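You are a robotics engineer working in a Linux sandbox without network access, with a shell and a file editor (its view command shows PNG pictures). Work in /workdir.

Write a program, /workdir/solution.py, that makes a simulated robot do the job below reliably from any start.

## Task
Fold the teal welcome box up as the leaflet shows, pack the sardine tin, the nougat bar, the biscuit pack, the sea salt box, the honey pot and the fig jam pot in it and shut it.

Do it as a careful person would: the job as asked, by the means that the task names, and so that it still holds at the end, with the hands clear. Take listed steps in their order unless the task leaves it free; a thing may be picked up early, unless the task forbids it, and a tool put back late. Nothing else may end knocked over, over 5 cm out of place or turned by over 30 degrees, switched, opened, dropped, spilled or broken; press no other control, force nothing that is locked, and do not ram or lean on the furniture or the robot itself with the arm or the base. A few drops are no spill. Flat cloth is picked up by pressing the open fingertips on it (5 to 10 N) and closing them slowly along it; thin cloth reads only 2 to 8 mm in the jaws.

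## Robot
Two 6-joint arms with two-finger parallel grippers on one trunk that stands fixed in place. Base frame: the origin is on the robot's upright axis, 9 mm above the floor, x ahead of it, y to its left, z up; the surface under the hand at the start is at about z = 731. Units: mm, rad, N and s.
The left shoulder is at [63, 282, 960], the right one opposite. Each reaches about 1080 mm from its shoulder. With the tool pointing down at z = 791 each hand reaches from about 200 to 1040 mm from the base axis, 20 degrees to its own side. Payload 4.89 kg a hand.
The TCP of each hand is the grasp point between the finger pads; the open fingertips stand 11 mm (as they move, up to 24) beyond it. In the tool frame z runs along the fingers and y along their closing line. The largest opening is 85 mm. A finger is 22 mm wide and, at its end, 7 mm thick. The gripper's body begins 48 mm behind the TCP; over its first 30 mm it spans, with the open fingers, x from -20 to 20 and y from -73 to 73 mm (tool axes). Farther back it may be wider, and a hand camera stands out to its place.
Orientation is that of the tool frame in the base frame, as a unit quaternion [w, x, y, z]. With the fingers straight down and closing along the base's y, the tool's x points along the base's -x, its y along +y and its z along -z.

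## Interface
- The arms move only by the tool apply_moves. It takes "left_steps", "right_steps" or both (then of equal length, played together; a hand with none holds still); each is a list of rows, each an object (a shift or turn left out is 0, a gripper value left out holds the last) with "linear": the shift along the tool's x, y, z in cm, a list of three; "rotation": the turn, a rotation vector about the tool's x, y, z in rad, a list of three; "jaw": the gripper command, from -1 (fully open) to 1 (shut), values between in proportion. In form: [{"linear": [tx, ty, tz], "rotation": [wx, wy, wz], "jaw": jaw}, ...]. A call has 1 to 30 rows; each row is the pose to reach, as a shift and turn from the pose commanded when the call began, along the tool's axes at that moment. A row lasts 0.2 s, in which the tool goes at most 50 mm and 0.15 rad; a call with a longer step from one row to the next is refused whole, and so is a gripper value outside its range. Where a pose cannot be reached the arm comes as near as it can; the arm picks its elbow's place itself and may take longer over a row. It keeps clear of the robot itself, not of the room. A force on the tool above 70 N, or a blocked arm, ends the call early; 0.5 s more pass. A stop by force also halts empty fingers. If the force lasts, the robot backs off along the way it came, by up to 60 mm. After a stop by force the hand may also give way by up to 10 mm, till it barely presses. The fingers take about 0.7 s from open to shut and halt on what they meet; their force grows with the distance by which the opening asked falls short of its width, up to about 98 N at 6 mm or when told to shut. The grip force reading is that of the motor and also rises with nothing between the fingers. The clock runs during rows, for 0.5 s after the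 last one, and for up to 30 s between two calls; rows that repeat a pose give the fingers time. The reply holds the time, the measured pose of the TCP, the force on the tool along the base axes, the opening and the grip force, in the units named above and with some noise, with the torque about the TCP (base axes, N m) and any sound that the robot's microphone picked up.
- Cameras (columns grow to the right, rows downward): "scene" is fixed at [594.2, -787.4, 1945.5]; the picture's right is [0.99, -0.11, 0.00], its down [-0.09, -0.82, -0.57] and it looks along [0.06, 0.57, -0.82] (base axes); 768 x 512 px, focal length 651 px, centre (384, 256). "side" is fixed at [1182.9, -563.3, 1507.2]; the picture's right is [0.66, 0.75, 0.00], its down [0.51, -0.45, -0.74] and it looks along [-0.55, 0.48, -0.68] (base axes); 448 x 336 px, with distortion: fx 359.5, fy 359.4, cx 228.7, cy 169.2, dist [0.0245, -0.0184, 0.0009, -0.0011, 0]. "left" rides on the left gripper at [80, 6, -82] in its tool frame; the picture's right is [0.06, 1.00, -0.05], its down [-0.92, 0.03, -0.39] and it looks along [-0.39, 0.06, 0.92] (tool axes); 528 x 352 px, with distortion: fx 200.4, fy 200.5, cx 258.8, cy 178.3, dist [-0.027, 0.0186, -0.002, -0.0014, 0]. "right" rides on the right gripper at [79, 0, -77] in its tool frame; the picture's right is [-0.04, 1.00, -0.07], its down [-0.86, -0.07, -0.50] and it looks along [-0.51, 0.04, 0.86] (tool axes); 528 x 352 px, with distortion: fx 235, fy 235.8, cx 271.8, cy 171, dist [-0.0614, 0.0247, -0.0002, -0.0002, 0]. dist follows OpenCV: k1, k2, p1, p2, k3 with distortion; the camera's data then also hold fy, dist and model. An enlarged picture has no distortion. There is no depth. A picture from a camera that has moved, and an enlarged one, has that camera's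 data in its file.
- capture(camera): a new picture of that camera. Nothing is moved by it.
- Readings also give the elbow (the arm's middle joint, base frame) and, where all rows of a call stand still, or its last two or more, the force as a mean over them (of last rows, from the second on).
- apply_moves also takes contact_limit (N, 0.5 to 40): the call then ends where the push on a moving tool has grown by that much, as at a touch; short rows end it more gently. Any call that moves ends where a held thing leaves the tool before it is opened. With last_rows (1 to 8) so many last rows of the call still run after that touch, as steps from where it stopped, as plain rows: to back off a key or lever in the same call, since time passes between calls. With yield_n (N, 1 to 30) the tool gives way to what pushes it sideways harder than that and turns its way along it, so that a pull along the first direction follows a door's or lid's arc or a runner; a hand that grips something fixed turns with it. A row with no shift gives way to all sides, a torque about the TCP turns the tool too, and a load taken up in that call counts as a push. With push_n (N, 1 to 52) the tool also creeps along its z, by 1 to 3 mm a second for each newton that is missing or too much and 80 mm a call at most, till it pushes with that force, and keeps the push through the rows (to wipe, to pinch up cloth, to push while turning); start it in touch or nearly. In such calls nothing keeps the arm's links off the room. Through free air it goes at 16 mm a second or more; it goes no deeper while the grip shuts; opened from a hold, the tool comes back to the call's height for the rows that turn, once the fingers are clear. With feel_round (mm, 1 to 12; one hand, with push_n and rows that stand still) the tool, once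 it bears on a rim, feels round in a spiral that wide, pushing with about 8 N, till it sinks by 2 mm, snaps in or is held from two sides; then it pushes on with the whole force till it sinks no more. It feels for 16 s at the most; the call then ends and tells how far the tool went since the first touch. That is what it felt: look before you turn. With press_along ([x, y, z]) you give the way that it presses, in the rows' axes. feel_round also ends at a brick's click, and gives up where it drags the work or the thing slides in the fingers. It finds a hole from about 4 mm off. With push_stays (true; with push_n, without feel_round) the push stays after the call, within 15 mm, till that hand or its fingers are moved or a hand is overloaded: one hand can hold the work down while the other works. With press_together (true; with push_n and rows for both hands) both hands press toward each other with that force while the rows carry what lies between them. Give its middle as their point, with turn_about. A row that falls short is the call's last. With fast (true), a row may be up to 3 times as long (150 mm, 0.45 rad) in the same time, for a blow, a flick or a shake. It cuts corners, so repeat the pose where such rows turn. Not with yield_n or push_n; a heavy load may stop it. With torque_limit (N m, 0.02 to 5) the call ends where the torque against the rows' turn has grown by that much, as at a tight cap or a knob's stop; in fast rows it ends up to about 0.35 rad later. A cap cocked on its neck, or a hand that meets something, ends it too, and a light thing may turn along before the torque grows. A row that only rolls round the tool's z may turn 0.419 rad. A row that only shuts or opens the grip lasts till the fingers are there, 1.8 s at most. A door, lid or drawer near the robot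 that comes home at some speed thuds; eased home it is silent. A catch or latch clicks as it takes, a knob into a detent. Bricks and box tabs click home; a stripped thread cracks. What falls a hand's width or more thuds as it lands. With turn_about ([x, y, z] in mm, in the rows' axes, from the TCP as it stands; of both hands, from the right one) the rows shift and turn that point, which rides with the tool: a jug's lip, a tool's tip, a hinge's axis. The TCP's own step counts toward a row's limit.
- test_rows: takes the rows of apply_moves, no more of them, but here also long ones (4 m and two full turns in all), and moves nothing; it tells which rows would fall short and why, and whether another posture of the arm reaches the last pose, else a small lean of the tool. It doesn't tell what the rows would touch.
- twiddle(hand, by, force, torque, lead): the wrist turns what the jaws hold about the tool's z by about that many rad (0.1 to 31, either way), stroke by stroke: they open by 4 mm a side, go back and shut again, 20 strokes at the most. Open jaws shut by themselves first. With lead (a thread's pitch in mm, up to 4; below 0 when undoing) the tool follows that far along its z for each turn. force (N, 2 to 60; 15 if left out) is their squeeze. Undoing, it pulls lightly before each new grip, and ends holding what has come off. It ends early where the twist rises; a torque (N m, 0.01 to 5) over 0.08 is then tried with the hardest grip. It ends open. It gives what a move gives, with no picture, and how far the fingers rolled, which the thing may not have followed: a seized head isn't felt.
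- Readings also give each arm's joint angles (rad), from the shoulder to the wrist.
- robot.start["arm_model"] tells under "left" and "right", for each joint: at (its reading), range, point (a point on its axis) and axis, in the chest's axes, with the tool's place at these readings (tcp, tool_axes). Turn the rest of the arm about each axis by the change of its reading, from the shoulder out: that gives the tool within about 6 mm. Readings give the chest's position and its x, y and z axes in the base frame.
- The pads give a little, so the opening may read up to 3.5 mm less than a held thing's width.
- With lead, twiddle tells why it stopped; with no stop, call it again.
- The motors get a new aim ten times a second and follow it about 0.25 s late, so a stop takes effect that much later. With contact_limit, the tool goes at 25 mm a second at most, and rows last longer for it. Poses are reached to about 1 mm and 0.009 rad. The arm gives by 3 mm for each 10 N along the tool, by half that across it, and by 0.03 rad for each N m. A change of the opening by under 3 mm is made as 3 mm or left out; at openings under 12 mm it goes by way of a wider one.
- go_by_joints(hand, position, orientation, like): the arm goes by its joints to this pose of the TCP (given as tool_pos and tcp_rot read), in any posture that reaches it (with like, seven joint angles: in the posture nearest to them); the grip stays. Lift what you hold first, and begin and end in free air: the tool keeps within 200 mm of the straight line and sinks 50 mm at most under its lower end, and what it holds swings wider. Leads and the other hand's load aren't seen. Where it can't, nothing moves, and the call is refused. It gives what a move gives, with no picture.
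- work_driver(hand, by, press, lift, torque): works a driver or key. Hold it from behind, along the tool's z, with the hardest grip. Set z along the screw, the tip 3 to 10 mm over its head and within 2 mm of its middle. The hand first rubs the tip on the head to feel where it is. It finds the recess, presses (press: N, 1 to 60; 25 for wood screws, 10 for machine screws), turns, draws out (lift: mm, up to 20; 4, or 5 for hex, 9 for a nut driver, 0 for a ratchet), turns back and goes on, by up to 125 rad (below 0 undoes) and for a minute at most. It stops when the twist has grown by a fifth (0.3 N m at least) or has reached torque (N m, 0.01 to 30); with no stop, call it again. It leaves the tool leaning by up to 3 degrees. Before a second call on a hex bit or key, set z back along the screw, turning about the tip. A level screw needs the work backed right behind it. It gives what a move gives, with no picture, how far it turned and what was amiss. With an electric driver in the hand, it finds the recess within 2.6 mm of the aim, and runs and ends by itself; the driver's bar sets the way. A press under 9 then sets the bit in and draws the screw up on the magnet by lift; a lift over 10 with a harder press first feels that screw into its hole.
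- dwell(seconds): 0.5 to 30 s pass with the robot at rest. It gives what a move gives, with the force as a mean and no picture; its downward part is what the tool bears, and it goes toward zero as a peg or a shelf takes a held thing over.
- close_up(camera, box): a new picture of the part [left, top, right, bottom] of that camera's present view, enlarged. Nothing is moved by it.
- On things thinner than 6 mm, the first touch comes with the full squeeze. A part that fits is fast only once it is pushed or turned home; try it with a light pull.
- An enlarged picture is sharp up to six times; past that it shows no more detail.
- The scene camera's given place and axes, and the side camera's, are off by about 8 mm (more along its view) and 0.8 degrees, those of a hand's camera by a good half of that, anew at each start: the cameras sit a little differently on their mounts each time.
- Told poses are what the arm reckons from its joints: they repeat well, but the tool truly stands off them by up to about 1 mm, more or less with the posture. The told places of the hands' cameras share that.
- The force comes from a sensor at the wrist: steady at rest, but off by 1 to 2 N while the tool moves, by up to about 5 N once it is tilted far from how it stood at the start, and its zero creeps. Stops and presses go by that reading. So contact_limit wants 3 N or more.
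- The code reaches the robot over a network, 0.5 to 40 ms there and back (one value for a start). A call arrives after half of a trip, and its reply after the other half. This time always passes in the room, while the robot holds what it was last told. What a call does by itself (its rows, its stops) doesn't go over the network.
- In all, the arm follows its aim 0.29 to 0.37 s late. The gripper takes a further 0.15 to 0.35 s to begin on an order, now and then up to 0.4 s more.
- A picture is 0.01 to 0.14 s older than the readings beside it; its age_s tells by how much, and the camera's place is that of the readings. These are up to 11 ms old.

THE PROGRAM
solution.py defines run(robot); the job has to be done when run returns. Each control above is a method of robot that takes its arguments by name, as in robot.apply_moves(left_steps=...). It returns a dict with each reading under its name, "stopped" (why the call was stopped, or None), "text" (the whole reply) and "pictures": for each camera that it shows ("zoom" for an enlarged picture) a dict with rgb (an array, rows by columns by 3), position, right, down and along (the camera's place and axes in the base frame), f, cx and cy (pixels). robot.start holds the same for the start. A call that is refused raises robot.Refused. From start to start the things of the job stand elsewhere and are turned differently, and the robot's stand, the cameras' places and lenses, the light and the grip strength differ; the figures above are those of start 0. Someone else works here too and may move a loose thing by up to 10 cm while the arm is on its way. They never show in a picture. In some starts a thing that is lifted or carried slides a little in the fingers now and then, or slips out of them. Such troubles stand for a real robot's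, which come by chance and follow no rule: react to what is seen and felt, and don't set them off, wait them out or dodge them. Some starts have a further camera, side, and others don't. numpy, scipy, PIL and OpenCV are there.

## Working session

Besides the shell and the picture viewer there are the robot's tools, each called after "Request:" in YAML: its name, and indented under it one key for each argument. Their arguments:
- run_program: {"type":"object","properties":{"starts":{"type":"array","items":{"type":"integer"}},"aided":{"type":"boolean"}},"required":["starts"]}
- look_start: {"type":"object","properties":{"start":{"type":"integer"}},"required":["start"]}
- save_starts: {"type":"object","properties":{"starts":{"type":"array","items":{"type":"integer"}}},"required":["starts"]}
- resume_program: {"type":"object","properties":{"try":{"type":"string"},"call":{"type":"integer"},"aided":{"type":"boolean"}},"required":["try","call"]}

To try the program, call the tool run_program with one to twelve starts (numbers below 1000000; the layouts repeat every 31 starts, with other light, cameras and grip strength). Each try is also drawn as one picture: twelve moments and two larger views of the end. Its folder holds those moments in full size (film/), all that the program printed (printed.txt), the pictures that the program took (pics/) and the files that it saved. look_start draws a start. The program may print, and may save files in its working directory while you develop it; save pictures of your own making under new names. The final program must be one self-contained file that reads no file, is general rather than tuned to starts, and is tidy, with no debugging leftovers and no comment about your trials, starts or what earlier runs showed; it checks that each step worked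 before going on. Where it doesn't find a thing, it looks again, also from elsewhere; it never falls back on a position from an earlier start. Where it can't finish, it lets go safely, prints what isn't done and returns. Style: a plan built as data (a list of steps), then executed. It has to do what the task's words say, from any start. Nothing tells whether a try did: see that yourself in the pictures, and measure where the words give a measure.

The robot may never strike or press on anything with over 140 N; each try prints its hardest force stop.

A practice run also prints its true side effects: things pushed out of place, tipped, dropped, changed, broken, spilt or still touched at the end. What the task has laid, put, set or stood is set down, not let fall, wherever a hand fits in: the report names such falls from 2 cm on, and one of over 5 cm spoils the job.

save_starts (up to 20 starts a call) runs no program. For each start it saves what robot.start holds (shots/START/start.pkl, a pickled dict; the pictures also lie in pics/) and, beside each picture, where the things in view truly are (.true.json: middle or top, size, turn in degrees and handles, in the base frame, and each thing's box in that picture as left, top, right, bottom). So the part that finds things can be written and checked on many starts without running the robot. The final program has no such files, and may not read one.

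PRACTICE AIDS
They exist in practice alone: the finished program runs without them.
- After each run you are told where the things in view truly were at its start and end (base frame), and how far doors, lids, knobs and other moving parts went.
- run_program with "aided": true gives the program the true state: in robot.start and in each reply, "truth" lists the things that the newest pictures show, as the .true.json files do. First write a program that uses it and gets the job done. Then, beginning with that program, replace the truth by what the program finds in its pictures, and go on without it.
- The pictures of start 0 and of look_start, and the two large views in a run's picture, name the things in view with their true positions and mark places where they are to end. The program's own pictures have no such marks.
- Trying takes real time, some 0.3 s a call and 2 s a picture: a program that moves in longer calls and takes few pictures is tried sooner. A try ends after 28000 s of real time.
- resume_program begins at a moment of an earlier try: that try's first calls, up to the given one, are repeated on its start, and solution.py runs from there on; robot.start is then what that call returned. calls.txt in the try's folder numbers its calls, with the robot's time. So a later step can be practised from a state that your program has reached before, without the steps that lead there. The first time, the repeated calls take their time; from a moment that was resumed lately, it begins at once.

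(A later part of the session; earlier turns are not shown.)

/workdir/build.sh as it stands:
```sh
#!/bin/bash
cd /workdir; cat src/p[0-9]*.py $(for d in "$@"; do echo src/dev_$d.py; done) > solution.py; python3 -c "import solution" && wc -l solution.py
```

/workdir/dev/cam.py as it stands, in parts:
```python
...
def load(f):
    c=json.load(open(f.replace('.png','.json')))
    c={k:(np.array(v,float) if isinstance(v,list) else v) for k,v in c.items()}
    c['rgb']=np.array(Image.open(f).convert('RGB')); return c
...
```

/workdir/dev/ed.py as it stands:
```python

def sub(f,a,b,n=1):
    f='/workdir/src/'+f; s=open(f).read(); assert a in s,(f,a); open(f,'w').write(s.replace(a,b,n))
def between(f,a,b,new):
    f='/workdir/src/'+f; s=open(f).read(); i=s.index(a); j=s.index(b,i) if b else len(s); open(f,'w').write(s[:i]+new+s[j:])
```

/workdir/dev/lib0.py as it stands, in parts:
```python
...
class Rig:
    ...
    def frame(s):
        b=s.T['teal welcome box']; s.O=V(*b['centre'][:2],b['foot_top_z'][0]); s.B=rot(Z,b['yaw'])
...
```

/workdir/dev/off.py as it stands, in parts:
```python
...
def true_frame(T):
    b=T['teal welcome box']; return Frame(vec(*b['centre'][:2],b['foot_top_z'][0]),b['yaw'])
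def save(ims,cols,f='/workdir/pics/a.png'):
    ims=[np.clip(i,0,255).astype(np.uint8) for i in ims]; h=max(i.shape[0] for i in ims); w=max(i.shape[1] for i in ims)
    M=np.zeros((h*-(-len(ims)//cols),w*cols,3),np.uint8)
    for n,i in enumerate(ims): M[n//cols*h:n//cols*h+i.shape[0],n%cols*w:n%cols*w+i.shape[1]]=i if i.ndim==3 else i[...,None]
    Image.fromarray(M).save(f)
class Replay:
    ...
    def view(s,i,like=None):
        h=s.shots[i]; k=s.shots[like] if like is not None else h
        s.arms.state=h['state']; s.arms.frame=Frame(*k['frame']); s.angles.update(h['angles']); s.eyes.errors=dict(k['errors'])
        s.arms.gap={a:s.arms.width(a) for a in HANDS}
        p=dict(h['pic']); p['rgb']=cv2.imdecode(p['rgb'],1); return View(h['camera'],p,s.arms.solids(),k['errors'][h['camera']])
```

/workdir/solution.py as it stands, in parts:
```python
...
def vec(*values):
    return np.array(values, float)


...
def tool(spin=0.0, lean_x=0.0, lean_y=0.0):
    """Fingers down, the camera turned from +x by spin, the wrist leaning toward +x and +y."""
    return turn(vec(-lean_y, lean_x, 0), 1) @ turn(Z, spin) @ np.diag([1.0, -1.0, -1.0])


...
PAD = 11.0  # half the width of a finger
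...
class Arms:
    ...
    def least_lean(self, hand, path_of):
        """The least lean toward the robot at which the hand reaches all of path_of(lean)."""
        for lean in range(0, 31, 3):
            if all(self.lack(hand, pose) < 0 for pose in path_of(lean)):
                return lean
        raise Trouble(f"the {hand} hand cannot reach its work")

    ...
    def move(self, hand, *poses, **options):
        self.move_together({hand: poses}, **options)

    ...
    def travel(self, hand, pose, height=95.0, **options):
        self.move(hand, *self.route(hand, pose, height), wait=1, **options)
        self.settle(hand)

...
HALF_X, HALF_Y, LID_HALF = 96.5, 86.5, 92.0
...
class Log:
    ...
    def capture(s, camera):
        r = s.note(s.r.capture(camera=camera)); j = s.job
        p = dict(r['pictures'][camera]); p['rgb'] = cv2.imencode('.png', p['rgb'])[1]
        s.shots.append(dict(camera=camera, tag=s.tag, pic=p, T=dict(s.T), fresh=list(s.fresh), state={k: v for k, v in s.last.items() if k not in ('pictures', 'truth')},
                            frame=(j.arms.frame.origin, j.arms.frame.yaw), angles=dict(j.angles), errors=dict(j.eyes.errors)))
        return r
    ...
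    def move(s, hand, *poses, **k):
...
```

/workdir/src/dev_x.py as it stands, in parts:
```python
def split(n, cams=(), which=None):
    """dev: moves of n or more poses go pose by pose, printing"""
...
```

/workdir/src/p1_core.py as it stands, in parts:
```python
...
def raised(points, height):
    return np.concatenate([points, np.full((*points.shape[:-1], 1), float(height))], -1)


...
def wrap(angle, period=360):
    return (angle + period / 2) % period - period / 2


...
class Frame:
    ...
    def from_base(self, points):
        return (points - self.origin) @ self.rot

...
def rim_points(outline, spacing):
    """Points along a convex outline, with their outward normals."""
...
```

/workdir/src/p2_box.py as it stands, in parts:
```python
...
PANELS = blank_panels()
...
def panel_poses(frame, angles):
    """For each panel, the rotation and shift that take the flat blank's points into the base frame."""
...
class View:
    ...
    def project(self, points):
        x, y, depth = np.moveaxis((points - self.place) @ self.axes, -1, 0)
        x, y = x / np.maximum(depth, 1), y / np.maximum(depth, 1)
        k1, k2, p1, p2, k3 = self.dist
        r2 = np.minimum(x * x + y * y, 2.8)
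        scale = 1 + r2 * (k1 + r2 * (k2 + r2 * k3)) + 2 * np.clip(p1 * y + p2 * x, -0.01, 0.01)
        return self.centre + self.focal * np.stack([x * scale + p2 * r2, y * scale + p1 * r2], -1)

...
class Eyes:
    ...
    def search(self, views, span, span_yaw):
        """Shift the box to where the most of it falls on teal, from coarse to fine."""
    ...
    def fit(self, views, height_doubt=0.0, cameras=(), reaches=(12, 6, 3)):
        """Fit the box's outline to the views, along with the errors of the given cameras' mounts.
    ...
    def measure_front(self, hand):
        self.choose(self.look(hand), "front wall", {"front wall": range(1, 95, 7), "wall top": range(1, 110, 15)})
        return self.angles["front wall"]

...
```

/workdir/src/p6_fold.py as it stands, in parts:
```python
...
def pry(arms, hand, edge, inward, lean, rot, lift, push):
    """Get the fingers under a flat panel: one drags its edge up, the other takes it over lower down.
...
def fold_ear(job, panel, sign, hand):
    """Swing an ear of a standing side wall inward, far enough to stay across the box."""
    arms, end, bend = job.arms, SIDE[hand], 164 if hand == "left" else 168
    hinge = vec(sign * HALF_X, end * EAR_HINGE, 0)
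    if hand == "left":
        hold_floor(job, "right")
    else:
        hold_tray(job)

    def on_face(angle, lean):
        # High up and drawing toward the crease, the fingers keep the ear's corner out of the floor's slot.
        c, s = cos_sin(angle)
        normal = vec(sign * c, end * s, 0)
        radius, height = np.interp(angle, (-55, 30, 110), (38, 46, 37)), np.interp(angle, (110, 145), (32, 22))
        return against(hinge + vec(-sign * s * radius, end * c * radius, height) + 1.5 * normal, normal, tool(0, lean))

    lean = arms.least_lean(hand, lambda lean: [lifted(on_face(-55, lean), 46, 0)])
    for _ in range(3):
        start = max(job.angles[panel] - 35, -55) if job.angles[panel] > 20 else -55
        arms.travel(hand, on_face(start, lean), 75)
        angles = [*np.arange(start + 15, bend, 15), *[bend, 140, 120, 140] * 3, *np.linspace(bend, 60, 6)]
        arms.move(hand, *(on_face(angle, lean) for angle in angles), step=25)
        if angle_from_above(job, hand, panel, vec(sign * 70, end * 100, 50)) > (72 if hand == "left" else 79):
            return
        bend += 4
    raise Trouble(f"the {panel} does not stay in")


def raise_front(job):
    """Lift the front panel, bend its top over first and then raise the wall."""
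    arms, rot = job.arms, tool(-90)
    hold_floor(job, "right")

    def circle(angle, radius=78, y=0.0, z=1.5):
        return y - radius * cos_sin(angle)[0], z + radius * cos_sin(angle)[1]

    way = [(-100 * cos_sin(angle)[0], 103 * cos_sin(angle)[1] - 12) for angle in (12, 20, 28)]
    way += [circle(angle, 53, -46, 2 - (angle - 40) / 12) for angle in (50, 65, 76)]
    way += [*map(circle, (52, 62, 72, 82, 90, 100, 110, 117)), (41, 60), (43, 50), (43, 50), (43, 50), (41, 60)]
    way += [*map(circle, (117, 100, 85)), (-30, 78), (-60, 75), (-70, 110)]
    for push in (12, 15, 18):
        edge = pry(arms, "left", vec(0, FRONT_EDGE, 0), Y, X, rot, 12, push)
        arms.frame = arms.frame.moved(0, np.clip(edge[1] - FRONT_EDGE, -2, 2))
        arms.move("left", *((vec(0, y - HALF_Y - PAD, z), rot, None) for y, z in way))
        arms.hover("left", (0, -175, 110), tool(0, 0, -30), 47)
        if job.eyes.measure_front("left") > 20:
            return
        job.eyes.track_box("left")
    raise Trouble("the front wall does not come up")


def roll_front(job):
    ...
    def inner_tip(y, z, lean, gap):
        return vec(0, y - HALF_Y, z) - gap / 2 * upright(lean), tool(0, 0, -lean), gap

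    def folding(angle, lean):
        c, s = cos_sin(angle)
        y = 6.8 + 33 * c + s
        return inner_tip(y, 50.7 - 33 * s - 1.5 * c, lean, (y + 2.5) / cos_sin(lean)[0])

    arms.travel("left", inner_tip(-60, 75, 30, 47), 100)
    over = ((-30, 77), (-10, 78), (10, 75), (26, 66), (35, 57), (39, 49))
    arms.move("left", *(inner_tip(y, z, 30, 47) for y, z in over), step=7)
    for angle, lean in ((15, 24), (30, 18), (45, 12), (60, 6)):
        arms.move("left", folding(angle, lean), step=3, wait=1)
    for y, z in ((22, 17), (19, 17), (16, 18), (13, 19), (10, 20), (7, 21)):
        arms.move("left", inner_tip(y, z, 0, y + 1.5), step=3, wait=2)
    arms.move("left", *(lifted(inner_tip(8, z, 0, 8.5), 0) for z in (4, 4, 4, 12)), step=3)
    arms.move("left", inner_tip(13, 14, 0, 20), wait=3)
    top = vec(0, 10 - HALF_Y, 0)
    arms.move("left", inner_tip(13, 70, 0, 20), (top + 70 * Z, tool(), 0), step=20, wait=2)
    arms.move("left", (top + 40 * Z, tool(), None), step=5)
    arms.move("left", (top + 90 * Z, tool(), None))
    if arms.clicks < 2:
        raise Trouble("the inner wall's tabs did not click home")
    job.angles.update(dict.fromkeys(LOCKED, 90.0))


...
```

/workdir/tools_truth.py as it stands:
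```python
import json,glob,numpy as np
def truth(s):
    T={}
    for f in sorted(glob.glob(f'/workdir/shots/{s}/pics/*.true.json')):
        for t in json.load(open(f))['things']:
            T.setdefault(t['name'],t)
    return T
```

Request:
resume_program:
  try: "046_start19"
  call: 108
  aided: true

```text
start 19: the program ran to its end; ended at 256 s after 83 calls; force stops 0; side effects: none; picture: runs/047_start19/film.png
truly, at the start (base frame, mm): teal welcome box middle [816.0, -23.0, 741.0], turned 178.0 degrees; sardine tin middle [754.0, -429.0, 750.0], turned 56.0 degrees; teal welcome box inside top [816.0, -25.0, 743.0], turned 178.0 degrees; nougat bar middle [852.0, 351.0, 751.0], turned -97.0 degrees; biscuit pack middle [971.0, -387.0, 754.0], turned -66.0 degrees; sea salt box middle [784.0, 457.0, 758.0], turned -87.0 degrees; honey pot middle [1078.0, -278.0, 758.0], turned 135.0 degrees; fig jam pot middle [912.0, 477.0, 758.0], turned -153.0 degrees; teal welcome box right lid wing middle [697.0, -240.0, 741.0], turned to 0.0 degrees (shut 90.0, open 0.0); teal welcome box right back ear middle [691.0, -130.0, 741.0], turned to 0.0 degrees (shut 90.0, open 0.0); teal welcome box lid flap middle [804.0, -342.0, 741.0], turned to 0.0 degrees (shut 90.0, open 0.0); teal welcome box lid middle [808.0, -241.0, 741.0], turned to 0.0 degrees (shut 90.0, open 0.0); teal welcome box back wall middle [812.0, -135.0, 741.0], turned to -0.0 degrees (shut 90.0, open 0.0); teal welcome box right side middle [695.0, -19.0, 741.0], turned to 0.0 degrees (shut 90.0, open 0.0); teal welcome box right front ear middle [699.0, 93.0, 741.0], turned to -0.0 degrees (shut 90.0, open 0.0); teal welcome box left lid wing middle [919.0, -248.0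, 741.0], turned to 0.0 degrees (shut 90.0, open 0.0)
truly, at the end (base frame, mm): teal welcome box middle [785.0, -24.0, 741.0], turned 154.0 degrees; sardine tin middle [754.0, -429.0, 750.0], turned 56.0 degrees; teal welcome box inside top [784.0, -25.0, 743.0], turned 154.0 degrees; nougat bar middle [852.0, 351.0, 751.0], turned -97.0 degrees; biscuit pack middle [971.0, -387.0, 754.0], turned -66.0 degrees; sea salt box middle [784.0, 457.0, 758.0], turned -87.0 degrees; honey pot middle [1078.0, -278.0, 758.0], turned 135.0 degrees; fig jam pot middle [912.0, 477.0, 758.0], turned -153.0 degrees; teal welcome box lid flap middle [645.0, -310.0, 741.0], turned to 0.0 degrees (shut 90.0, open 0.0); teal welcome box lid middle [689.0, -219.0, 741.0], turned to -0.0 degrees (shut 90.0, open 0.0); teal welcome box right lid wing middle [588.0, -173.0, 741.0], turned to 0.0 degrees (shut 90.0, open 0.0); teal welcome box left lid wing middle [788.0, -271.0, 741.0], turned to 0.0 degrees (shut 90.0, open 0.0)
truly, parts that move: teal welcome box right lid wing turns from 90 (shut) to 0 (open) degrees: 0 at the start, 0 to 0 on the way, 0 at the end; teal welcome box right back ear turns from 90 (shut) to 0 (open) degrees: 0 at the start, -64.3 to 0 on the way, -32.7 at the end; teal welcome box lid flap turns from 90 (shut) to 0 (open) degrees: 0 at the start, 0 to 0 on the way, 0 at the end; teal welcome box lid turns from 90 (shut) to 0 (open) degrees: 0 at the start, 0 to 0.1 on the way, -0 at the end; teal welcome box back wall turns from 90 (shut) to 0 (open) degrees: -0 at the start, -0.1 to -0 on the way, 0 at the end; teal welcome box right side turns from 90 (shut) to 0 (open) degrees: 0 at the start, 0 to 157.6 on the way, 85.6 at the end; teal welcome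 box right front ear turns from 90 (shut) to 0 (open) degrees: -0 at the start, -64.4 to 107.8 on the way, 83.5 at the end; teal welcome box left lid wing turns from 90 (shut) to 0 (open) degrees: 0 at the start, 0 to 0 on the way, 0 at the end
1 [   1 -199    9] [  2 -10   0] [ 2  1 50] FW6 WT5 IW4 FS80 FBE-29 NS77 NBE-33 e1,-1,-0 
3 [   1 -194   24] [ 2 -9  1] [ 1  1 50] FW10 WT9 IW8 FS80 FBE-29 NS77 NBE-33 e1,-1,-0 
5 [   1 -188   36] [ 1 -8  1] [ 2  1 50] FW14 WT13 IW12 FS80 FBE-29 NS77 NBE-33 e1,-1,-0 
7 [   1 -181   43] [ 1 -8  2] [ 2  2 51] FW12 WT24 IW15 FS80 FFE77 NS77 NFE77 e1,-1,-0 
9 [   1 -167   49] [ 0 -5  2] [ 2  1 51] FW9 WT46 IW15 FS80 FFE77 NS77 NFE77 e1,-1,-0 
11 [   0 -157   50] [-1 -4  2] [ 1  1 51] FW9 WT59 IW14 FS80 FFE77 NS77 NFE77 e1,-1,-0 
13 [   0 -146   62] [-1 -4 -2] [ 2  1 51] FW21 WT58 IW10 FS80 FFE77 NS77 NFE77 e1,-1,-0 
15 [   0 -135   70] [ 1 -4  0] [ 2  1 50] FW32 WT58 IW10 FS80 FFE77 NS77 NFE77 e1,-1,-0 
17 [   0 -123   76] [ 1 -3  0] [ 1  2 51] FW42 WT58 IW10 FS80 FFE77 NS77 NFE77 e1,-1,-0 
19 [   0 -109   79] [-1 -3  1] [ 2  1 50] FW52 WT58 IW10 FS80 FFE80 NS76 NFE77 e1,-1,-0 
21 [  0 -98  80] [ 0 -2  1] [ 1  2 51] FW60 WT58 IW9 FS80 FFE82 NS75 NFE80 e1,-1,-0 
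23 [  0 -84  79] [-1 -3  2] [ 2  1 51] FW70 WT59 IW9 FS80 FFE85 NS75 NFE83 e1,-1,-0 
25 [  0 -72  76] [ 0 -2  2] [ 2  2 50] FW80 WT59 IW9 FS80 FFE87 NS75 NFE93 e1,-1,-0 
27 [  0 -62  72] [-1 -2  3] [ 3  3 51] FW88 WT57 IW9 FS81 FFE98 NS76 NFE104 e1,-1,-0 
29 [  0 -56  63] [1 0 5] [ 2  4 51] FW91 WT66 IW12 FS84 FFE101 NS82 NFE108 e1,-1,-0 
31 [  0 -54  55] [ 2 -1  9] [ 2  3 51] FW91 WT67 IW22 FS85 FFE102 NS85 NFE108 e1,-1,-0 
33 [ -1 -54  55] [ 2 -2  9] [ 2  3 50] FW91 WT68 IW21 FS86 FFE102 NS85 NFE108 e1,-1,-0 
35 [ -1 -54  55] [ 2 -2  8] [ 2  3 50] FW91 WT69 IW21 FS86 FFE102 NS86 NFE108 e1,-1,-0 
37 [  0 -56  61] [ 0 -1  2] [ 2  3 51] FW90 WT66 IW16 FS86 FFE95 NS86 NFE95 e1,-1,-0 
39 [  0 -62  71] [ 1 -1  1] [ 2  3 51] FW87 WT56 IW13 FS86 FFE89 NS86 NFE89 e1,-1,-0 
41 [  0 -84  79] [ 0 -1  2] [ 3  4 51] FW72 WT54 IW13 FS86 FFE87 NS86 NFE87 e1,-1,-0 
43 [   0 -104   80] [ 0 -1  1] [ 2  4 51] FW63 WT45 IW10 FS86 FFE86 NS86 NFE86 e1,-1,-0 
45 [   1 -127   78] [0 0 1] [ 2  4 51] FW51 WT37 IW8 FS86 FFE84 NS86 NFE84 e1,-1,-0 
47 [   0 -157   75] [ 0 -1  0] [ 2  5 51] FW49 WT37 IW8 FS86 NS86 NFE84 NBE-33 e1,-1,-0 
49 [   0 -167  110] [-1  0  0] [ 2  3 51] FW49 WT37 IW8 FS86 FBE-29 NS86 NBE-33 e1,-1,-0 
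c108 t248 raise_front  FW=50/49 WT=46/37 | FW49 WT37 IW8 FS86 FBE-29 NS86 NBE-33 e1,-1,-0
The box is folded, packed and shut.
```

```bash
cd /workdir; cat > dev/t9.py <<'EOF'
import sys; sys.path.insert(0,'/workdir/dev')
from off import *
def draw(v,R):
    im=v.rgb.copy()
    for n,(r,s) in panel_poses(R.arms.frame,R.angles).items():
        for p in v.project(raised(rim_points(PANELS[n][2],5)[0],1.5)@r.T+s):
            if abs(p).max()<2000: cv2.circle(im,tuple(np.rint(p).astype(int)),0,(255,255,0))
    return im
if __name__=='__main__':
    R=Replay(sys.argv[1]); I=[int(a) for a in sys.argv[2].split(',')]
    V=[R.view(i,I[0]) for i in I]; R.angles.update(R.shots[I[0]]['angles']); R.angles.update(eval(sys.argv[3]) if len(sys.argv)>3 else {}); F=true_frame(R.shots[I[-1]]['T'])
    e=lambda:(F.from_base(R.arms.frame.origin)[:2],round(wrap(R.arms.frame.yaw-F.yaw),1))
    f0,a0=R.arms.frame,dict(R.angles); print([v.camera for v in V],R.eyes.fit(V[:1])*100,e()); ims=[draw(V[0],R)]; R.arms.frame=f0; R.angles.update(a0)
    if len(V)>1:
        R.eyes.search(V,120,30); print(e()); print(R.eyes.fit(V,reaches=(16,10,6,3))*100,e()); ims=[cv2.resize(draw(v,R),(528,352)) for v in V]
    save(ims,3)
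EOF
python3 - <<'EOF'
import pickle
L=pickle.load(open('/workdir/runs/046_start19/log.pkl','rb'))['shots']
print([(i,h['camera']) for i,h in enumerate(L) if h['tag'].startswith('raise_f')])
EOF
python3 dev/t9.py 046_start19 26,27,28
```

```text
[(27, 'left'), (28, 'scene'), (29, 'right'), (30, 'scene')]
['scene', 'left', 'scene'] [81.2] (array([ -0.1, -55.8]), np.float64(-0.5))
(array([  5.1, -30.5]), np.float64(-2.3))
[74.9 24.1 18.4] (array([ -0.3, -55.8]), np.float64(-0.5))
```

```bash
cd /workdir; python3 dev/t9.py 046_start19 27,28,29 "{'front wall':42,'wall top':37}"; python3 dev/t9.py 046_start19 27,28,29
```

```text
['left', 'scene', 'right'] [46.2] (array([ 14.7, -58.6]), np.float64(-0.2))
(array([ 0.4, -3.2]), np.float64(-0.3))
[93.9 78.1 78.3] (array([-0.2, -0.4]), np.float64(-0.7))
['left', 'scene', 'right'] [26.1] (array([ 14.7, -58.6]), np.float64(-0.2))
(array([ -7.3, -98.7]), np.float64(-4.3))
[17.3 24.1 42.7] (array([  -4.8, -102. ]), np.float64(-1.9))
```

View /workdir/pics/a.png

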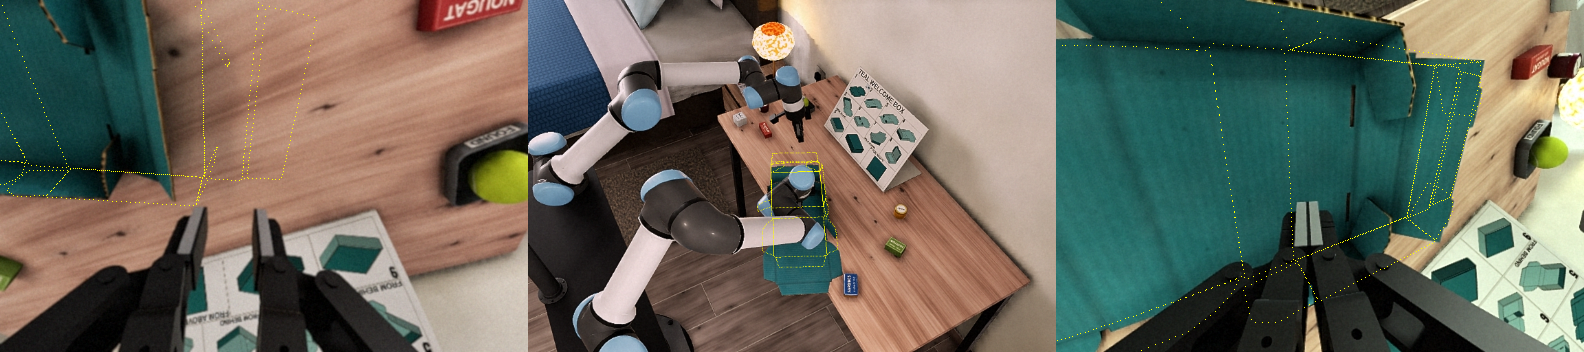

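```bash
cd /workdir
cat > /tmp/e.py <<'EOF'
exec(open('/workdir/dev/ed.py').read())
between('p6_fold.py','''    for y, z in ((22, 17), (19, 17)''','''    top = vec(0, 10 - HALF_Y, 0)''','''    # One finger pushes the wall's foot outward, lifting the tabs over the floor, and draws it down.
    way = (29, 18), (27, 11), (23, 10), (19, 11), (15, 13), (11, 15), (7, 17), (4, 19), (2, 20), (3, 14), (4, 9), (7, 8), (11, 10)
    arms.move("left", *(inner_tip(y, z, 0, 27) for y, z in way), step=3)
''')
sub('p6_fold.py','inner_tip(13, 70, 0, 20)','inner_tip(13, 70, 0, 27)')
EOF
python3 /tmp/e.py; ./build.sh log b x; cat >> solution.py <<'EOF'
RESUME=('046_start19',108); STEPS=2
_r=roll_front
def roll_front(job): split(6,('right',),('FW','WT','IW','FS','NS','FFE','NFE')); _r(job)
PLAN=[(a,1,globals()[f.__name__],*r) for a,_,f,*r in PLAN]
EOF
```

```text
1890 solution.py
```

Request:
resume_program:
  try: "046_start19"
  call: 108
  aided: true

```text
start 19: the program ran to its end; ended at 275 s after 58 calls; force stops 0; side effects: none; picture: runs/048_start19/film.png
truly, at the start (base frame, mm): teal welcome box middle [816.0, -23.0, 741.0], turned 178.0 degrees; sardine tin middle [754.0, -429.0, 750.0], turned 56.0 degrees; teal welcome box inside top [816.0, -25.0, 743.0], turned 178.0 degrees; nougat bar middle [852.0, 351.0, 751.0], turned -97.0 degrees; biscuit pack middle [971.0, -387.0, 754.0], turned -66.0 degrees; sea salt box middle [784.0, 457.0, 758.0], turned -87.0 degrees; honey pot middle [1078.0, -278.0, 758.0], turned 135.0 degrees; fig jam pot middle [912.0, 477.0, 758.0], turned -153.0 degrees; teal welcome box right lid wing middle [697.0, -240.0, 741.0], turned to 0.0 degrees (shut 90.0, open 0.0); teal welcome box right back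 ear middle [691.0, -130.0, 741.0], turned to 0.0 degrees (shut 90.0, open 0.0); teal welcome box lid flap middle [804.0, -342.0, 741.0], turned to 0.0 degrees (shut 90.0, open 0.0); teal welcome box lid middle [808.0, -241.0, 741.0], turned to 0.0 degrees (shut 90.0, open 0.0); teal welcome box back wall middle [812.0, -135.0, 741.0], turned to -0.0 degrees (shut 90.0, open 0.0); teal welcome box right side middle [695.0, -19.0, 741.0], turned to 0.0 degrees (shut 90.0, open 0.0); teal welcome box right front ear middle [699.0, 93.0, 741.0], turned to -0.0 degrees (shut 90.0, open 0.0); teal welcome box left lid wing middle [919.0, -248.0, 741.0], turned to 0.0 degrees (shut 90.0, open 0.0)
truly, at the end (base frame, mm): teal welcome box middle [785.0, -23.0, 741.0], turned 154.0 degrees; sardine tin middle [754.0, -429.0, 750.0], turned 56.0 degrees; teal welcome box inside top [785.0, -25.0, 743.0], turned 154.0 degrees; nougat bar middle [852.0, 351.0, 751.0], turned -97.0 degrees; biscuit pack middle [971.0, -387.0, 754.0], turned -66.0 degrees; sea salt box middle [784.0, 457.0, 758.0], turned -87.0 degrees; honey pot middle [1078.0, -278.0, 758.0], turned 135.0 degrees; fig jam pot middle [912.0, 477.0, 758.0], turned -153.0 degrees; teal welcome box lid flap middle [645.0, -310.0, 741.0], turned to 0.0 degrees (shut 90.0, open 0.0); teal welcome box lid middle [690.0, -218.0, 741.0], turned to -0.0 degrees (shut 90.0, open 0.0); teal welcome box right lid wing middle [589.0, -172.0, 741.0], turned to 0.0 degrees (shut 90.0, open 0.0); teal welcome box left lid wing middle [788.0, -270.0, 741.0], turned to 0.0 degrees (shut 90.0, open 0.0)
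truly, parts that move: teal welcome box right lid wing turns from 90 (shut) to 0 (open) degrees: 0 at the start, 0 to 0 on the way, 0 at the end; teal welcome box right back ear turns from 90 (shut) to 0 (open) degrees: 0 at the start, -32.7 to 0 on the way, -32.7 at the end; teal welcome box lid flap turns from 90 (shut) to 0 (open) degrees: 0 at the start, 0 to 0 on the way, 0 at the end; teal welcome box lid turns from 90 (shut) to 0 (open) degrees: 0 at the start, 0 to 0 on the way, -0 at the end; teal welcome box back wall turns from 90 (shut) to 0 (open) degrees: -0 at the start, -0 to -0 on the way, 0 at the end; teal welcome box right side turns from 90 (shut) to 0 (open) degrees: 0 at the start, 0 to 90.3 on the way, 88.3 at the end; teal welcome box right front ear turns from 90 (shut) to 0 (open) degrees: -0 at the start, -0 to 97.1 on the way, 85.8 at the end; teal welcome box left lid wing turns from 90 (shut) to 0 (open) degrees: 0 at the start, 0 to 0 on the way, 0 at the end
c108 t230 raise_front  FW=43/44 WT=46/27 | FW44 WT27 IW14 FS83 FBE-29 NS83 NBE-33 e1,-1,-0
2 [   0 -137   65] [-3 -2  2] [ 1  1 50] FW55 WT30 IW15 FS82 FFE82 NS81 NFE82 e1,-1,-0 
3 [   0 -117   67] [-2 -2  1] [ 1  0 50] FW68 WT33 IW16 FS80 FFE84 NS80 NFE84 e1,-1,-0 
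4 [  0 -98  64] [-3 -3  2] [ 1  1 50] FW80 WT36 IW18 FS80 FFE87 NS80 NFE87 e1,-1,-0 
5 [  0 -82  55] [-4 -3  3] [ 2  1 50] FW90 WT43 IW23 FS80 FFE96 NS80 NFE96 e1,-1,-0 
6 [  0 -73  50] [-3 -4 10] [ 1  1 50] FW92 WT40 IW39 FS80 FFE97 NS80 NFE97 e1,-1,-0 
7 [  0 -69  44] [ 1 -2 15] [ 0  1 50] FW91 WT37 IW57 FS81 FFE96 NS81 NFE96 e1,-1,-0 
8 [  0 -74  20] [ 1 -4  4] [ 1  1 51] FW90 WT46 IW104 FS86 FFE91 NS86 NFE91 e1,-1,-0 
9 [ -1 -74  14] [-1 -2  5] [ 1  1 50] FW90 WT48 IW107 FS86 FFE90 NS86 NFE90 e1,-1,-0 
10 [  0 -77  11] [-1  2  2] [ 1  1 50] FW89 WT50 IW110 FS87 FFE90 NS87 NFE90 e1,-1,-0 
11 [  0 -80  10] [-2  4 -1] [ 1  1 51] FW89 WT50 IW112 FS87 FFE90 NS87 NFE90 e1,-1,-0 
12 [  0 -84  12] [ 0  3 -2] [ 1  1 51] FW90 WT51 IW116 FS87 FFE90 NS87 NFE90 e1,-1,-0 
13 [  0 -88  13] [ 1  5 -1] [ 1  1 50] FW90 WT52 IW120 FS87 FFE90 NS87 NFE90 e1,-1,-0 
14 [  1 -91  15] [-1  7 -4] [ 1  1 51] FW91 WT54 IW122 FS88 FFE90 NS88 NFE90 e1,-1,-0 
15 [  0 -93  15] [-1 10 -6] [ 1  0 50] FW91 WT57 IW122 FS88 FFE90 NS88 NFE90 e1,-1,-0 
16 [  0 -93  15] [-2 13 -7] [ 1  0 50] FW91 WT58 IW122 FS88 FFE90 NS88 NFE90 e1,-0,-0 
17 [  0 -93  15] [ 1 11  4] [ 0 -1 50] FW91 WT58 IW121 FS88 FFE90 NS88 NFE90 e1,-0,-0 
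18 [  0 -93  12] [0 9 5] [ 0 -1 50] FW91 WT59 IW120 FS88 FFE90 NS88 NFE90 e1,-0,-0 
19 [  0 -93   9] [0 3 2] [ 1 -1 50] FW91 WT59 IW120 FS88 FFE90 NS88 NFE90 e1,-0,-0 
20 [  0 -89   9] [ 1  1 -1] [ 1  0 50] FW90 WT56 IW119 FS88 FFE90 NS88 NFE90 e1,-0,-0 
c115 t269 roll_front   | FW50 WT32 IW71 FS88 FFE86 NS88 NFE86 e1,-0,-0
Stopped: the inner wall's tabs did not click home. Not done: roll the inner wall over the ears.
```

```bash
cd /workdir
cat > /tmp/e.py <<'EOF'
exec(open('/workdir/dev/ed.py').read())
between('p6_fold.py','''    way += [*map(circle, (52, 62, 72''','''    for push in (12, 15, 18):''','''    way += [*map(circle, (52, 62, 72, 82, 90, 100, 110, 115, 115, 100, 85)), (-30, 78), (-70, 75), (-80, 110)]
''')
sub('p6_fold.py','''def roll_front(job):''','''def square_side(arms, sign):
    """Push a side wall upright; where it sags, its ear stands too high for the wall to roll over it."""
    def beside(out, lean, z=50):
        return vec(sign * (HALF_X + out), -40, z) + tool(0, lean) @ vec(sign * PAD, 0, 12), tool(0, lean), 0

    lean = arms.least_lean("left", lambda lean: [beside(22, lean, 85)])
    arms.travel("left", beside(22, lean), 110)
    arms.move("left", *(beside(out, lean) for out in (0.5, 0.5, 0.5, 10)), step=4)


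def roll_front(job):''')
sub('p6_fold.py','''    arms.travel("left", inner_tip(-60, 75, 30, 47), 100)
    over = ((-30, 77),''','''    for sign in (-1, 1):
        square_side(arms, sign)
    arms.travel("left", inner_tip(-85, 62, 30, 47), 110)
    over = ((-55, 70), (-30, 77),''')
EOF
python3 /tmp/e.py; cat > /tmp/tail.py <<'EOF'
RESUME=('046_start19',108); STEPS=2
_r=roll_front
def roll_front(job): split(6,(),('FW','WT','IW','FS','NS','FFE','NFE')); job.arms.robot.capture('right'); _r(job)
PLAN=[(a,1,globals()[f.__name__],*r) for a,_,f,*r in PLAN]
EOF
./build.sh log b x; cat /tmp/tail.py >> solution.py
```

```text
1901 solution.py
```

Request:
resume_program:
  try: "046_start19"
  call: 108
  aided: true

```text
start 19: the program ran to its end; ended at 280 s after 43 calls; force stops 1, the hardest at 70 N; side effects: welcome box is still touched; welcome box inner is still touched; picture: runs/049_start19/film.png
truly, at the start (base frame, mm): teal welcome box middle [816.0, -23.0, 741.0], turned 178.0 degrees; sardine tin middle [754.0, -429.0, 750.0], turned 56.0 degrees; teal welcome box inside top [816.0, -25.0, 743.0], turned 178.0 degrees; nougat bar middle [852.0, 351.0, 751.0], turned -97.0 degrees; biscuit pack middle [971.0, -387.0, 754.0], turned -66.0 degrees; sea salt box middle [784.0, 457.0, 758.0], turned -87.0 degrees; honey pot middle [1078.0, -278.0, 758.0], turned 135.0 degrees; fig jam pot middle [912.0, 477.0, 758.0], turned -153.0 degrees; teal welcome box right lid wing middle [697.0, -240.0, 741.0], turned to 0.0 degrees (shut 90.0, open 0.0); teal welcome box right back ear middle [691.0, -130.0, 741.0], turned to 0.0 degrees (shut 90.0, open 0.0); teal welcome box lid flap middle [804.0, -342.0, 741.0], turned to 0.0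 degrees (shut 90.0, open 0.0); teal welcome box lid middle [808.0, -241.0, 741.0], turned to 0.0 degrees (shut 90.0, open 0.0); teal welcome box back wall middle [812.0, -135.0, 741.0], turned to -0.0 degrees (shut 90.0, open 0.0); teal welcome box right side middle [695.0, -19.0, 741.0], turned to 0.0 degrees (shut 90.0, open 0.0); teal welcome box right front ear middle [699.0, 93.0, 741.0], turned to -0.0 degrees (shut 90.0, open 0.0); teal welcome box left lid wing middle [919.0, -248.0, 741.0], turned to 0.0 degrees (shut 90.0, open 0.0)
truly, at the end (base frame, mm): teal welcome box middle [785.0, -24.0, 741.0], turned 154.0 degrees; sardine tin middle [754.0, -429.0, 750.0], turned 56.0 degrees; teal welcome box inside top [784.0, -26.0, 743.0], turned 154.0 degrees; nougat bar middle [852.0, 351.0, 751.0], turned -97.0 degrees; biscuit pack middle [971.0, -387.0, 754.0], turned -66.0 degrees; sea salt box middle [784.0, 457.0, 758.0], turned -87.0 degrees; honey pot middle [1078.0, -278.0, 758.0], turned 135.0 degrees; teal welcome box inner wall middle [823.0, 55.0, 820.0], turned to -18.9 degrees (shut 90.0, open 0.0); teal welcome box wall top middle [825.0, 58.0, 793.0], turned to 31.0 degrees (shut 90.0, open 0.0); teal welcome box back wall middle [736.0, -124.0, 741.0], turned to 0.1 degrees (shut 90.0, open 0.0); teal welcome box front wall middle [824.0, 56.0, 766.0], turned to 82.7 degrees (shut 90.0, open 0.0); teal welcome box right front ear middle [756.0, 83.0, 771.0], turned to 87.7 degrees (shut 90.0, open 0.0); teal welcome box left front ear middle [884.0, 21.0, 768.0], turned to 88.4 degrees (shut 90.0, open 0.0); teal welcome box right side middle [693.0, 20.0, 765.0], turned to 78.2 degrees (shut 90.0, open 0.0); teal welcome box left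 side middle [874.0, -68.0, 766.0], turned to 84.1 degrees (shut 90.0, open 0.0); teal welcome box left back ear middle [839.0, -170.0, 764.0], turned to -29.2 degrees (shut 90.0, open 0.0)
truly, parts that move: teal welcome box right lid wing turns from 90 (shut) to 0 (open) degrees: 0 at the start, 0 to 0 on the way, 0 at the end; teal welcome box right back ear turns from 90 (shut) to 0 (open) degrees: 0 at the start, -32.7 to 0 on the way, -32.7 at the end; teal welcome box lid flap turns from 90 (shut) to 0 (open) degrees: 0 at the start, 0 to 0 on the way, 0 at the end; teal welcome box lid turns from 90 (shut) to 0 (open) degrees: 0 at the start, 0 to 0 on the way, -0 at the end; teal welcome box back wall turns from 90 (shut) to 0 (open) degrees: -0 at the start, -0 to 2.7 on the way, 0.1 at the end; teal welcome box right side turns from 90 (shut) to 0 (open) degrees: 0 at the start, 0 to 86.9 on the way, 78.2 at the end; teal welcome box right front ear turns from 90 (shut) to 0 (open) degrees: -0 at the start, -0 to 108.5 on the way, 87.7 at the end; teal welcome box left lid wing turns from 90 (shut) to 0 (open) degrees: 0 at the start, 0 to 0 on the way, 0 at the end
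  60] [-3 -4  4] [ 2  0 50] FW21 WT45 IW8 FS86 FFE74 NS87 NFE77 e1,-1,-0 
2 [   0 -137   64] [-3 -2  0] [ 2  0 51] FW28 WT26 IW1 FS85 FFE75 NS86 NFE77 e1,-1,-0 
2 [   0 -117   66] [-2 -3  0] [ 2  0 50] FW37 WT26 IW1 FS83 FFE77 NS84 NFE79 e1,-1,-0 
2 [  0 -98  63] [-2 -4  2] [ 2  1 51] FW53 WT28 IW1 FS80 FFE80 NS82 NFE82 e1,-1,-0 
2 [  0 -82  54] [-2 -5  1] [ 2  1 50] FW70 WT27 IW1 FS80 FFE85 NS80 NFE85 e1,-1,-0 
2 [  0 -74  46] [-3 -6  2] [ 2  1 51] FW78 WT27 IW1 FS80 FFE87 NS80 NFE87 e1,-1,-0 
2 [  0 -73  43] [  2 -10  13] [ 1  0 50] FW79 WT28 IW2 FS80 FFE87 NS80 NFE87 e1,-1,-0 
2 [ -1 -74  30] [ 4 -6 23] [ 1  1 50] FW88 WT23 IW31 FS80 FFE89 NS80 NFE89 e1,-1,-0 
2 [ -1 -76  30] [10 -6 32] [-1  0 48] FW86 WT22 IW34 FS80 FFE89 NS80 NFE89 e1,-1,-0 
2 [ -1 -81  29] [10 -9 34] [-1  0 48] FW80 WT22 IW40 FS80 FFE87 NS80 NFE87 e1,-1,-0 
2 [ -1 -86  28] [  8 -11  30] [ 0  0 49] FW75 WT19 IW49 FS80 FFE86 NS80 NFE86 e1,-1,-0 
2 [ -1 -90  27] [  6 -10  25] [ 0  1 49] FW70 WT21 IW51 FS80 FFE85 NS80 NFE85 e1,-1,-0 
2 [ -1 -93  26] [  6 -10  19] [ 0  1 49] FW66 WT25 IW52 FS80 FFE84 NS80 NFE84 e1,-1,-0 
2 [ -1 -96  24] [ 3 -8 13] [ 1  1 50] FW62 WT28 IW52 FS80 FFE83 NS80 NFE83 e1,-1,-0 
2 [ -1 -98  23] [-1 -5  8] [ 1  2 50] FW60 WT30 IW53 FS80 FFE82 NS80 NFE82 e1,-1,-0 
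2 [ -1 -99  23] [-1 -3  5] [ 1  2 51] FW58 WT31 IW53 FS80 FFE82 NS80 NFE82 e1,-1,-0 
2 [  -1 -101   22] [ 1 -8 14] [ 1  2 50] FW56 WT34 IW53 FS80 FFE81 NS80 NFE81 e1,-1,-0 
2 [  -1 -103   20] [  5 -15  21] [ 0  1 49] FW53 WT37 IW52 FS80 FFE80 NS80 NFE80 e1,-1,-0 
2 [  -1 -102   21] [  7 -18  25] [ 0  2 50] FW55 WT37 IW51 FS80 FFE81 NS80 NFE80 e1,-1,-0 
2 [ -1 -97  24] [  7 -16  26] [ 0  2 50] FW61 WT30 IW51 FS80 FFE83 NS79 NFE82 e1,-1,-0 
c115 t278 roll_front   | FW91 WT26 IW-29 BW3 FS84 FFE100 NS78 NFE95 NBE-33 e1,-1,-0
Stopped: the inner wall's tabs did not click home. Not done: roll the inner wall over the ears.
un(L)
  File "solution.py", line 1818, in run
    let_go(job)
  File "solution.py", line 1804, in let_go
    arms.move(hand, (*arms.pose(hand), arms.width(hand) + 15), wait=4)
  File "solution.py", line 1893, in move
    if len(poses) < n: return s.move_together({hand: poses}, **k)
  File "solution.py", line 1856, in move_together
    try: _mt(s, paths, *a, **k)
  File "solution.py", line 317, in move_together
    raise Trouble(stopped or "a pose was out of reach")
<run_path>.Trouble: stopped in row 1 (right hand): the force on the tool passed its limit at 70 N (the readings are from after the
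```

```bash
cd /workdir; cut -c1-140 runs/049_start19/full.txt | (head -14; echo; tail -8); cut -c1-140 runs/049_start19/full.txt | tail -7
```

```text
STEP raise_front  after call 108
  c109 t215 l [  -1.7 -209.2    9.2] e [-0.9 -0.5  1.2] F [ 0.  -0.3  0.3] w26.0/0 FS80 FBE-29 NS77 NBE-33
  c110 t217 l [  -0.9 -201.2    1. ] e [-0.1 -2.6  2. ] F [ 0.5 -6.4  4.9] w26.0/0 FS80 FBE-29 NS77 NBE-33
  c111 t220 l [   0.1 -200.1    7. ] e [ 0.4 -3.9 -0.7] F [ -0.8 -10.    0. ] w26.0/0 FW4 WT3 IW2 FS80 FBE-29 NS77 NBE-33
  c112 t225 l [   0.9 -178.   109.2] e [ 0.9 -0.5 -0.8] F [-0.6 -0.8 -0.7] w26.0/0 FW39 WT27 IW2 FS80 FBE-29 NS76 NBE-33
  c113 t229 l [  -0.2 -175.3  109.5] e [-0.2 -0.3 -0.5] F [-2.7 -1.7  0.3] w46.8/0 FW39 WT27 IW2 FS80 FBE-29 NS76 NBE-33
c108 t229 raise_front  FW=36/39 WT=106/27 | FW39 WT27 IW2 FS80 FBE-29 NS76 NBE-33 e1,-1,-0
STEP roll_front  after call 115
  c117 t232 l [-131.2  -38.9   42.5] e [1.5 1.1 0.5] F [-0.8 -0.5 -0.5] w0.0/52 FW39 WT27 FS80 FFE77 FBE-29 NS76 NBE-33
  c118 t235 l [-121.1  -39.8   42.5] e [-0.5  0.2  0.5] F [ 0.3 -0.9 -0.5] w0.0/52 FW23 WT27 FS86 FFE74 FBE-29 NS76 NBE-33
  c119 t238 l [128.8 -40.2  38.8] e [-0.7 -0.2  0.8] F [-0.4 -0.6  0.5] w0.0/52 FW23 FS86 FBE-29 NS76 NFE77 NBE-33
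  c120 t240 l [118.1 -40.1  38.4] e [ 0.6 -0.1  0.4] F [-1.  -0.7  0.3] w0.0/52 FW24 WT27 FS86 FBE-29 NS87 NFE77 NBE-33
  c121 t243 l [   0.4 -192.4   50.3] e [ 0.4 -0.5  0.1] F [-2.3 -1.5  1.1] w46.8/0 FW24 WT27 IW2 FS86 FBE-29 NS87 NBE-33
  c122 t245 l [  -0.  -162.9   59.7] e [-0.  -1.1  1.5] F [-3.  -4.1  4.2] w47.6/0 FW21 WT45 IW8 FS86 FFE74 NS87 NFE77

  c144 t272 l [  -1.3 -101.9   20.9] e [-1.3 -8.9 12.9] F [  6.8 -18.2  24.6] w40.4/40 FW55 WT37 IW51 FS80 FFE81 NS80 NFE80
  c145 t273 l [ -1.2 -96.9  24. ] e [-1.2 -7.9 14. ] F [  7.4 -16.1  25.8] w40.4/41 FW61 WT30 IW51 FS80 FFE83 NS79 NFE82
  c147 t275 l [ -0.4 -80.2  76.8] e [-0.4 -3.7  6.8] F [ 2.7 -7.3 11.5] w2.9/60 FW94 WT15 IW-18 FS80 FFE113 NS78 NFE107
  c148 t277 l [ -0.6 -76.6  73.1] e [-0.6 -0.1 33.1] F [13.6  0.3 58.3] w2.9/59 FW94 WT58 IW-60 FS80 FFE114 NS78 NFE108
  c149 t278 l [ -0.4 -78.8  83.8] e [-0.4 -2.3 -6.2] F [ -3.2  -5.8 -11.8] w2.9/59 FW91 WT26 IW-29 BW3 FS84 FFE101 NS78 NFE95
c115 t278 roll_front   | FW91 WT26 IW-29 BW3 FS84 FFE100 NS78 NFE95 NBE-33 e1,-1,-0
  c151 t280 l [ -0.4 -79.3  84. ] e [ 0.1 -0.4  0.3] F [-0.5 -1.5  0.2] w17.9/1 FW83 WT31 IW-19 FS84 FFE88 FBE-29 NS78 NFE88 stopped in row 
```

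```bash
cd /workdir
cat > /tmp/e.py <<'EOF'
exec(open('/workdir/dev/ed.py').read())
between('p6_fold.py','''    way += [*map(circle, (52, 62, 72''','''    for push in (12, 15, 18):''','''    way += [*map(circle, (52, 62, 72, 82, 90, 100, 110, 117)), (41, 60), (43, 50), (43, 50), (43, 50), (41, 60)]
    way += [*map(circle, (117, 100, 85)), (-30, 78), (-75, 72), (-85, 110)]
''')
s=open('/workdir/src/p6_fold.py').read(); i=s.index('def square_side'); j=s.index('def roll_front'); sq=s[i:j]; s=s[:i]+s[j:]
s=s.replace('def raise_front',sq+'def raise_front'); open('/workdir/src/p6_fold.py','w').write(s)
sub('p6_fold.py','arms.travel("left", beside(22, lean), 110)','arms.travel("left", beside(22, lean), 75)')
sub('p6_fold.py','''    for sign in (-1, 1):
        square_side(arms, sign)
    arms.travel("left", inner_tip(-85, 62, 30, 47), 110)
    over = ((-55, 70), (-30, 77),''','''    arms.travel("left", inner_tip(-92, 50, 30, 14), 100)
    arms.move("left", inner_tip(-62, 50, 30, 14), inner_tip(-48, 63, 30, 47), step=10, wait=1)
    over = ((-30, 74),''')
sub('p6_fold.py','''    for push in (12, 15, 18):
        edge = pry(arms, "left"''','''    for sign in (1, -1):
        square_side(arms, sign)
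    for push in (12, 15, 18):
        edge = pry(arms, "left"''')
sub('p6_fold.py','164 if hand == "left" else 168','176 if hand == "left" else 172')
sub('p6_fold.py','[bend, 140, 120, 140] * 3, *np.linspace(bend, 60, 6)]','[bend, 145, 120, 145] * 4, *np.linspace(bend, 60, 6)]')
sub('p6_fold.py','> (72 if hand == "left" else 79):','> 82:')
sub('p2_box.py','"wall top": range(1, 110, 15)','"wall top": range(1, 50, 15)')
between('p6_fold.py','''    top = vec(0, 10 - HALF_Y, 0)''','''    if arms.clicks < 2:''','''    arms.move("left", inner_tip(15, 90, 0, 27), step=20)
''')
EOF
python3 /tmp/e.py; sed -i 's/,108); STEPS=2/,87); STEPS=4/' /tmp/tail.py; ./build.sh log b x; cat /tmp/tail.py >> solution.py
```

```text
1900 solution.py
```

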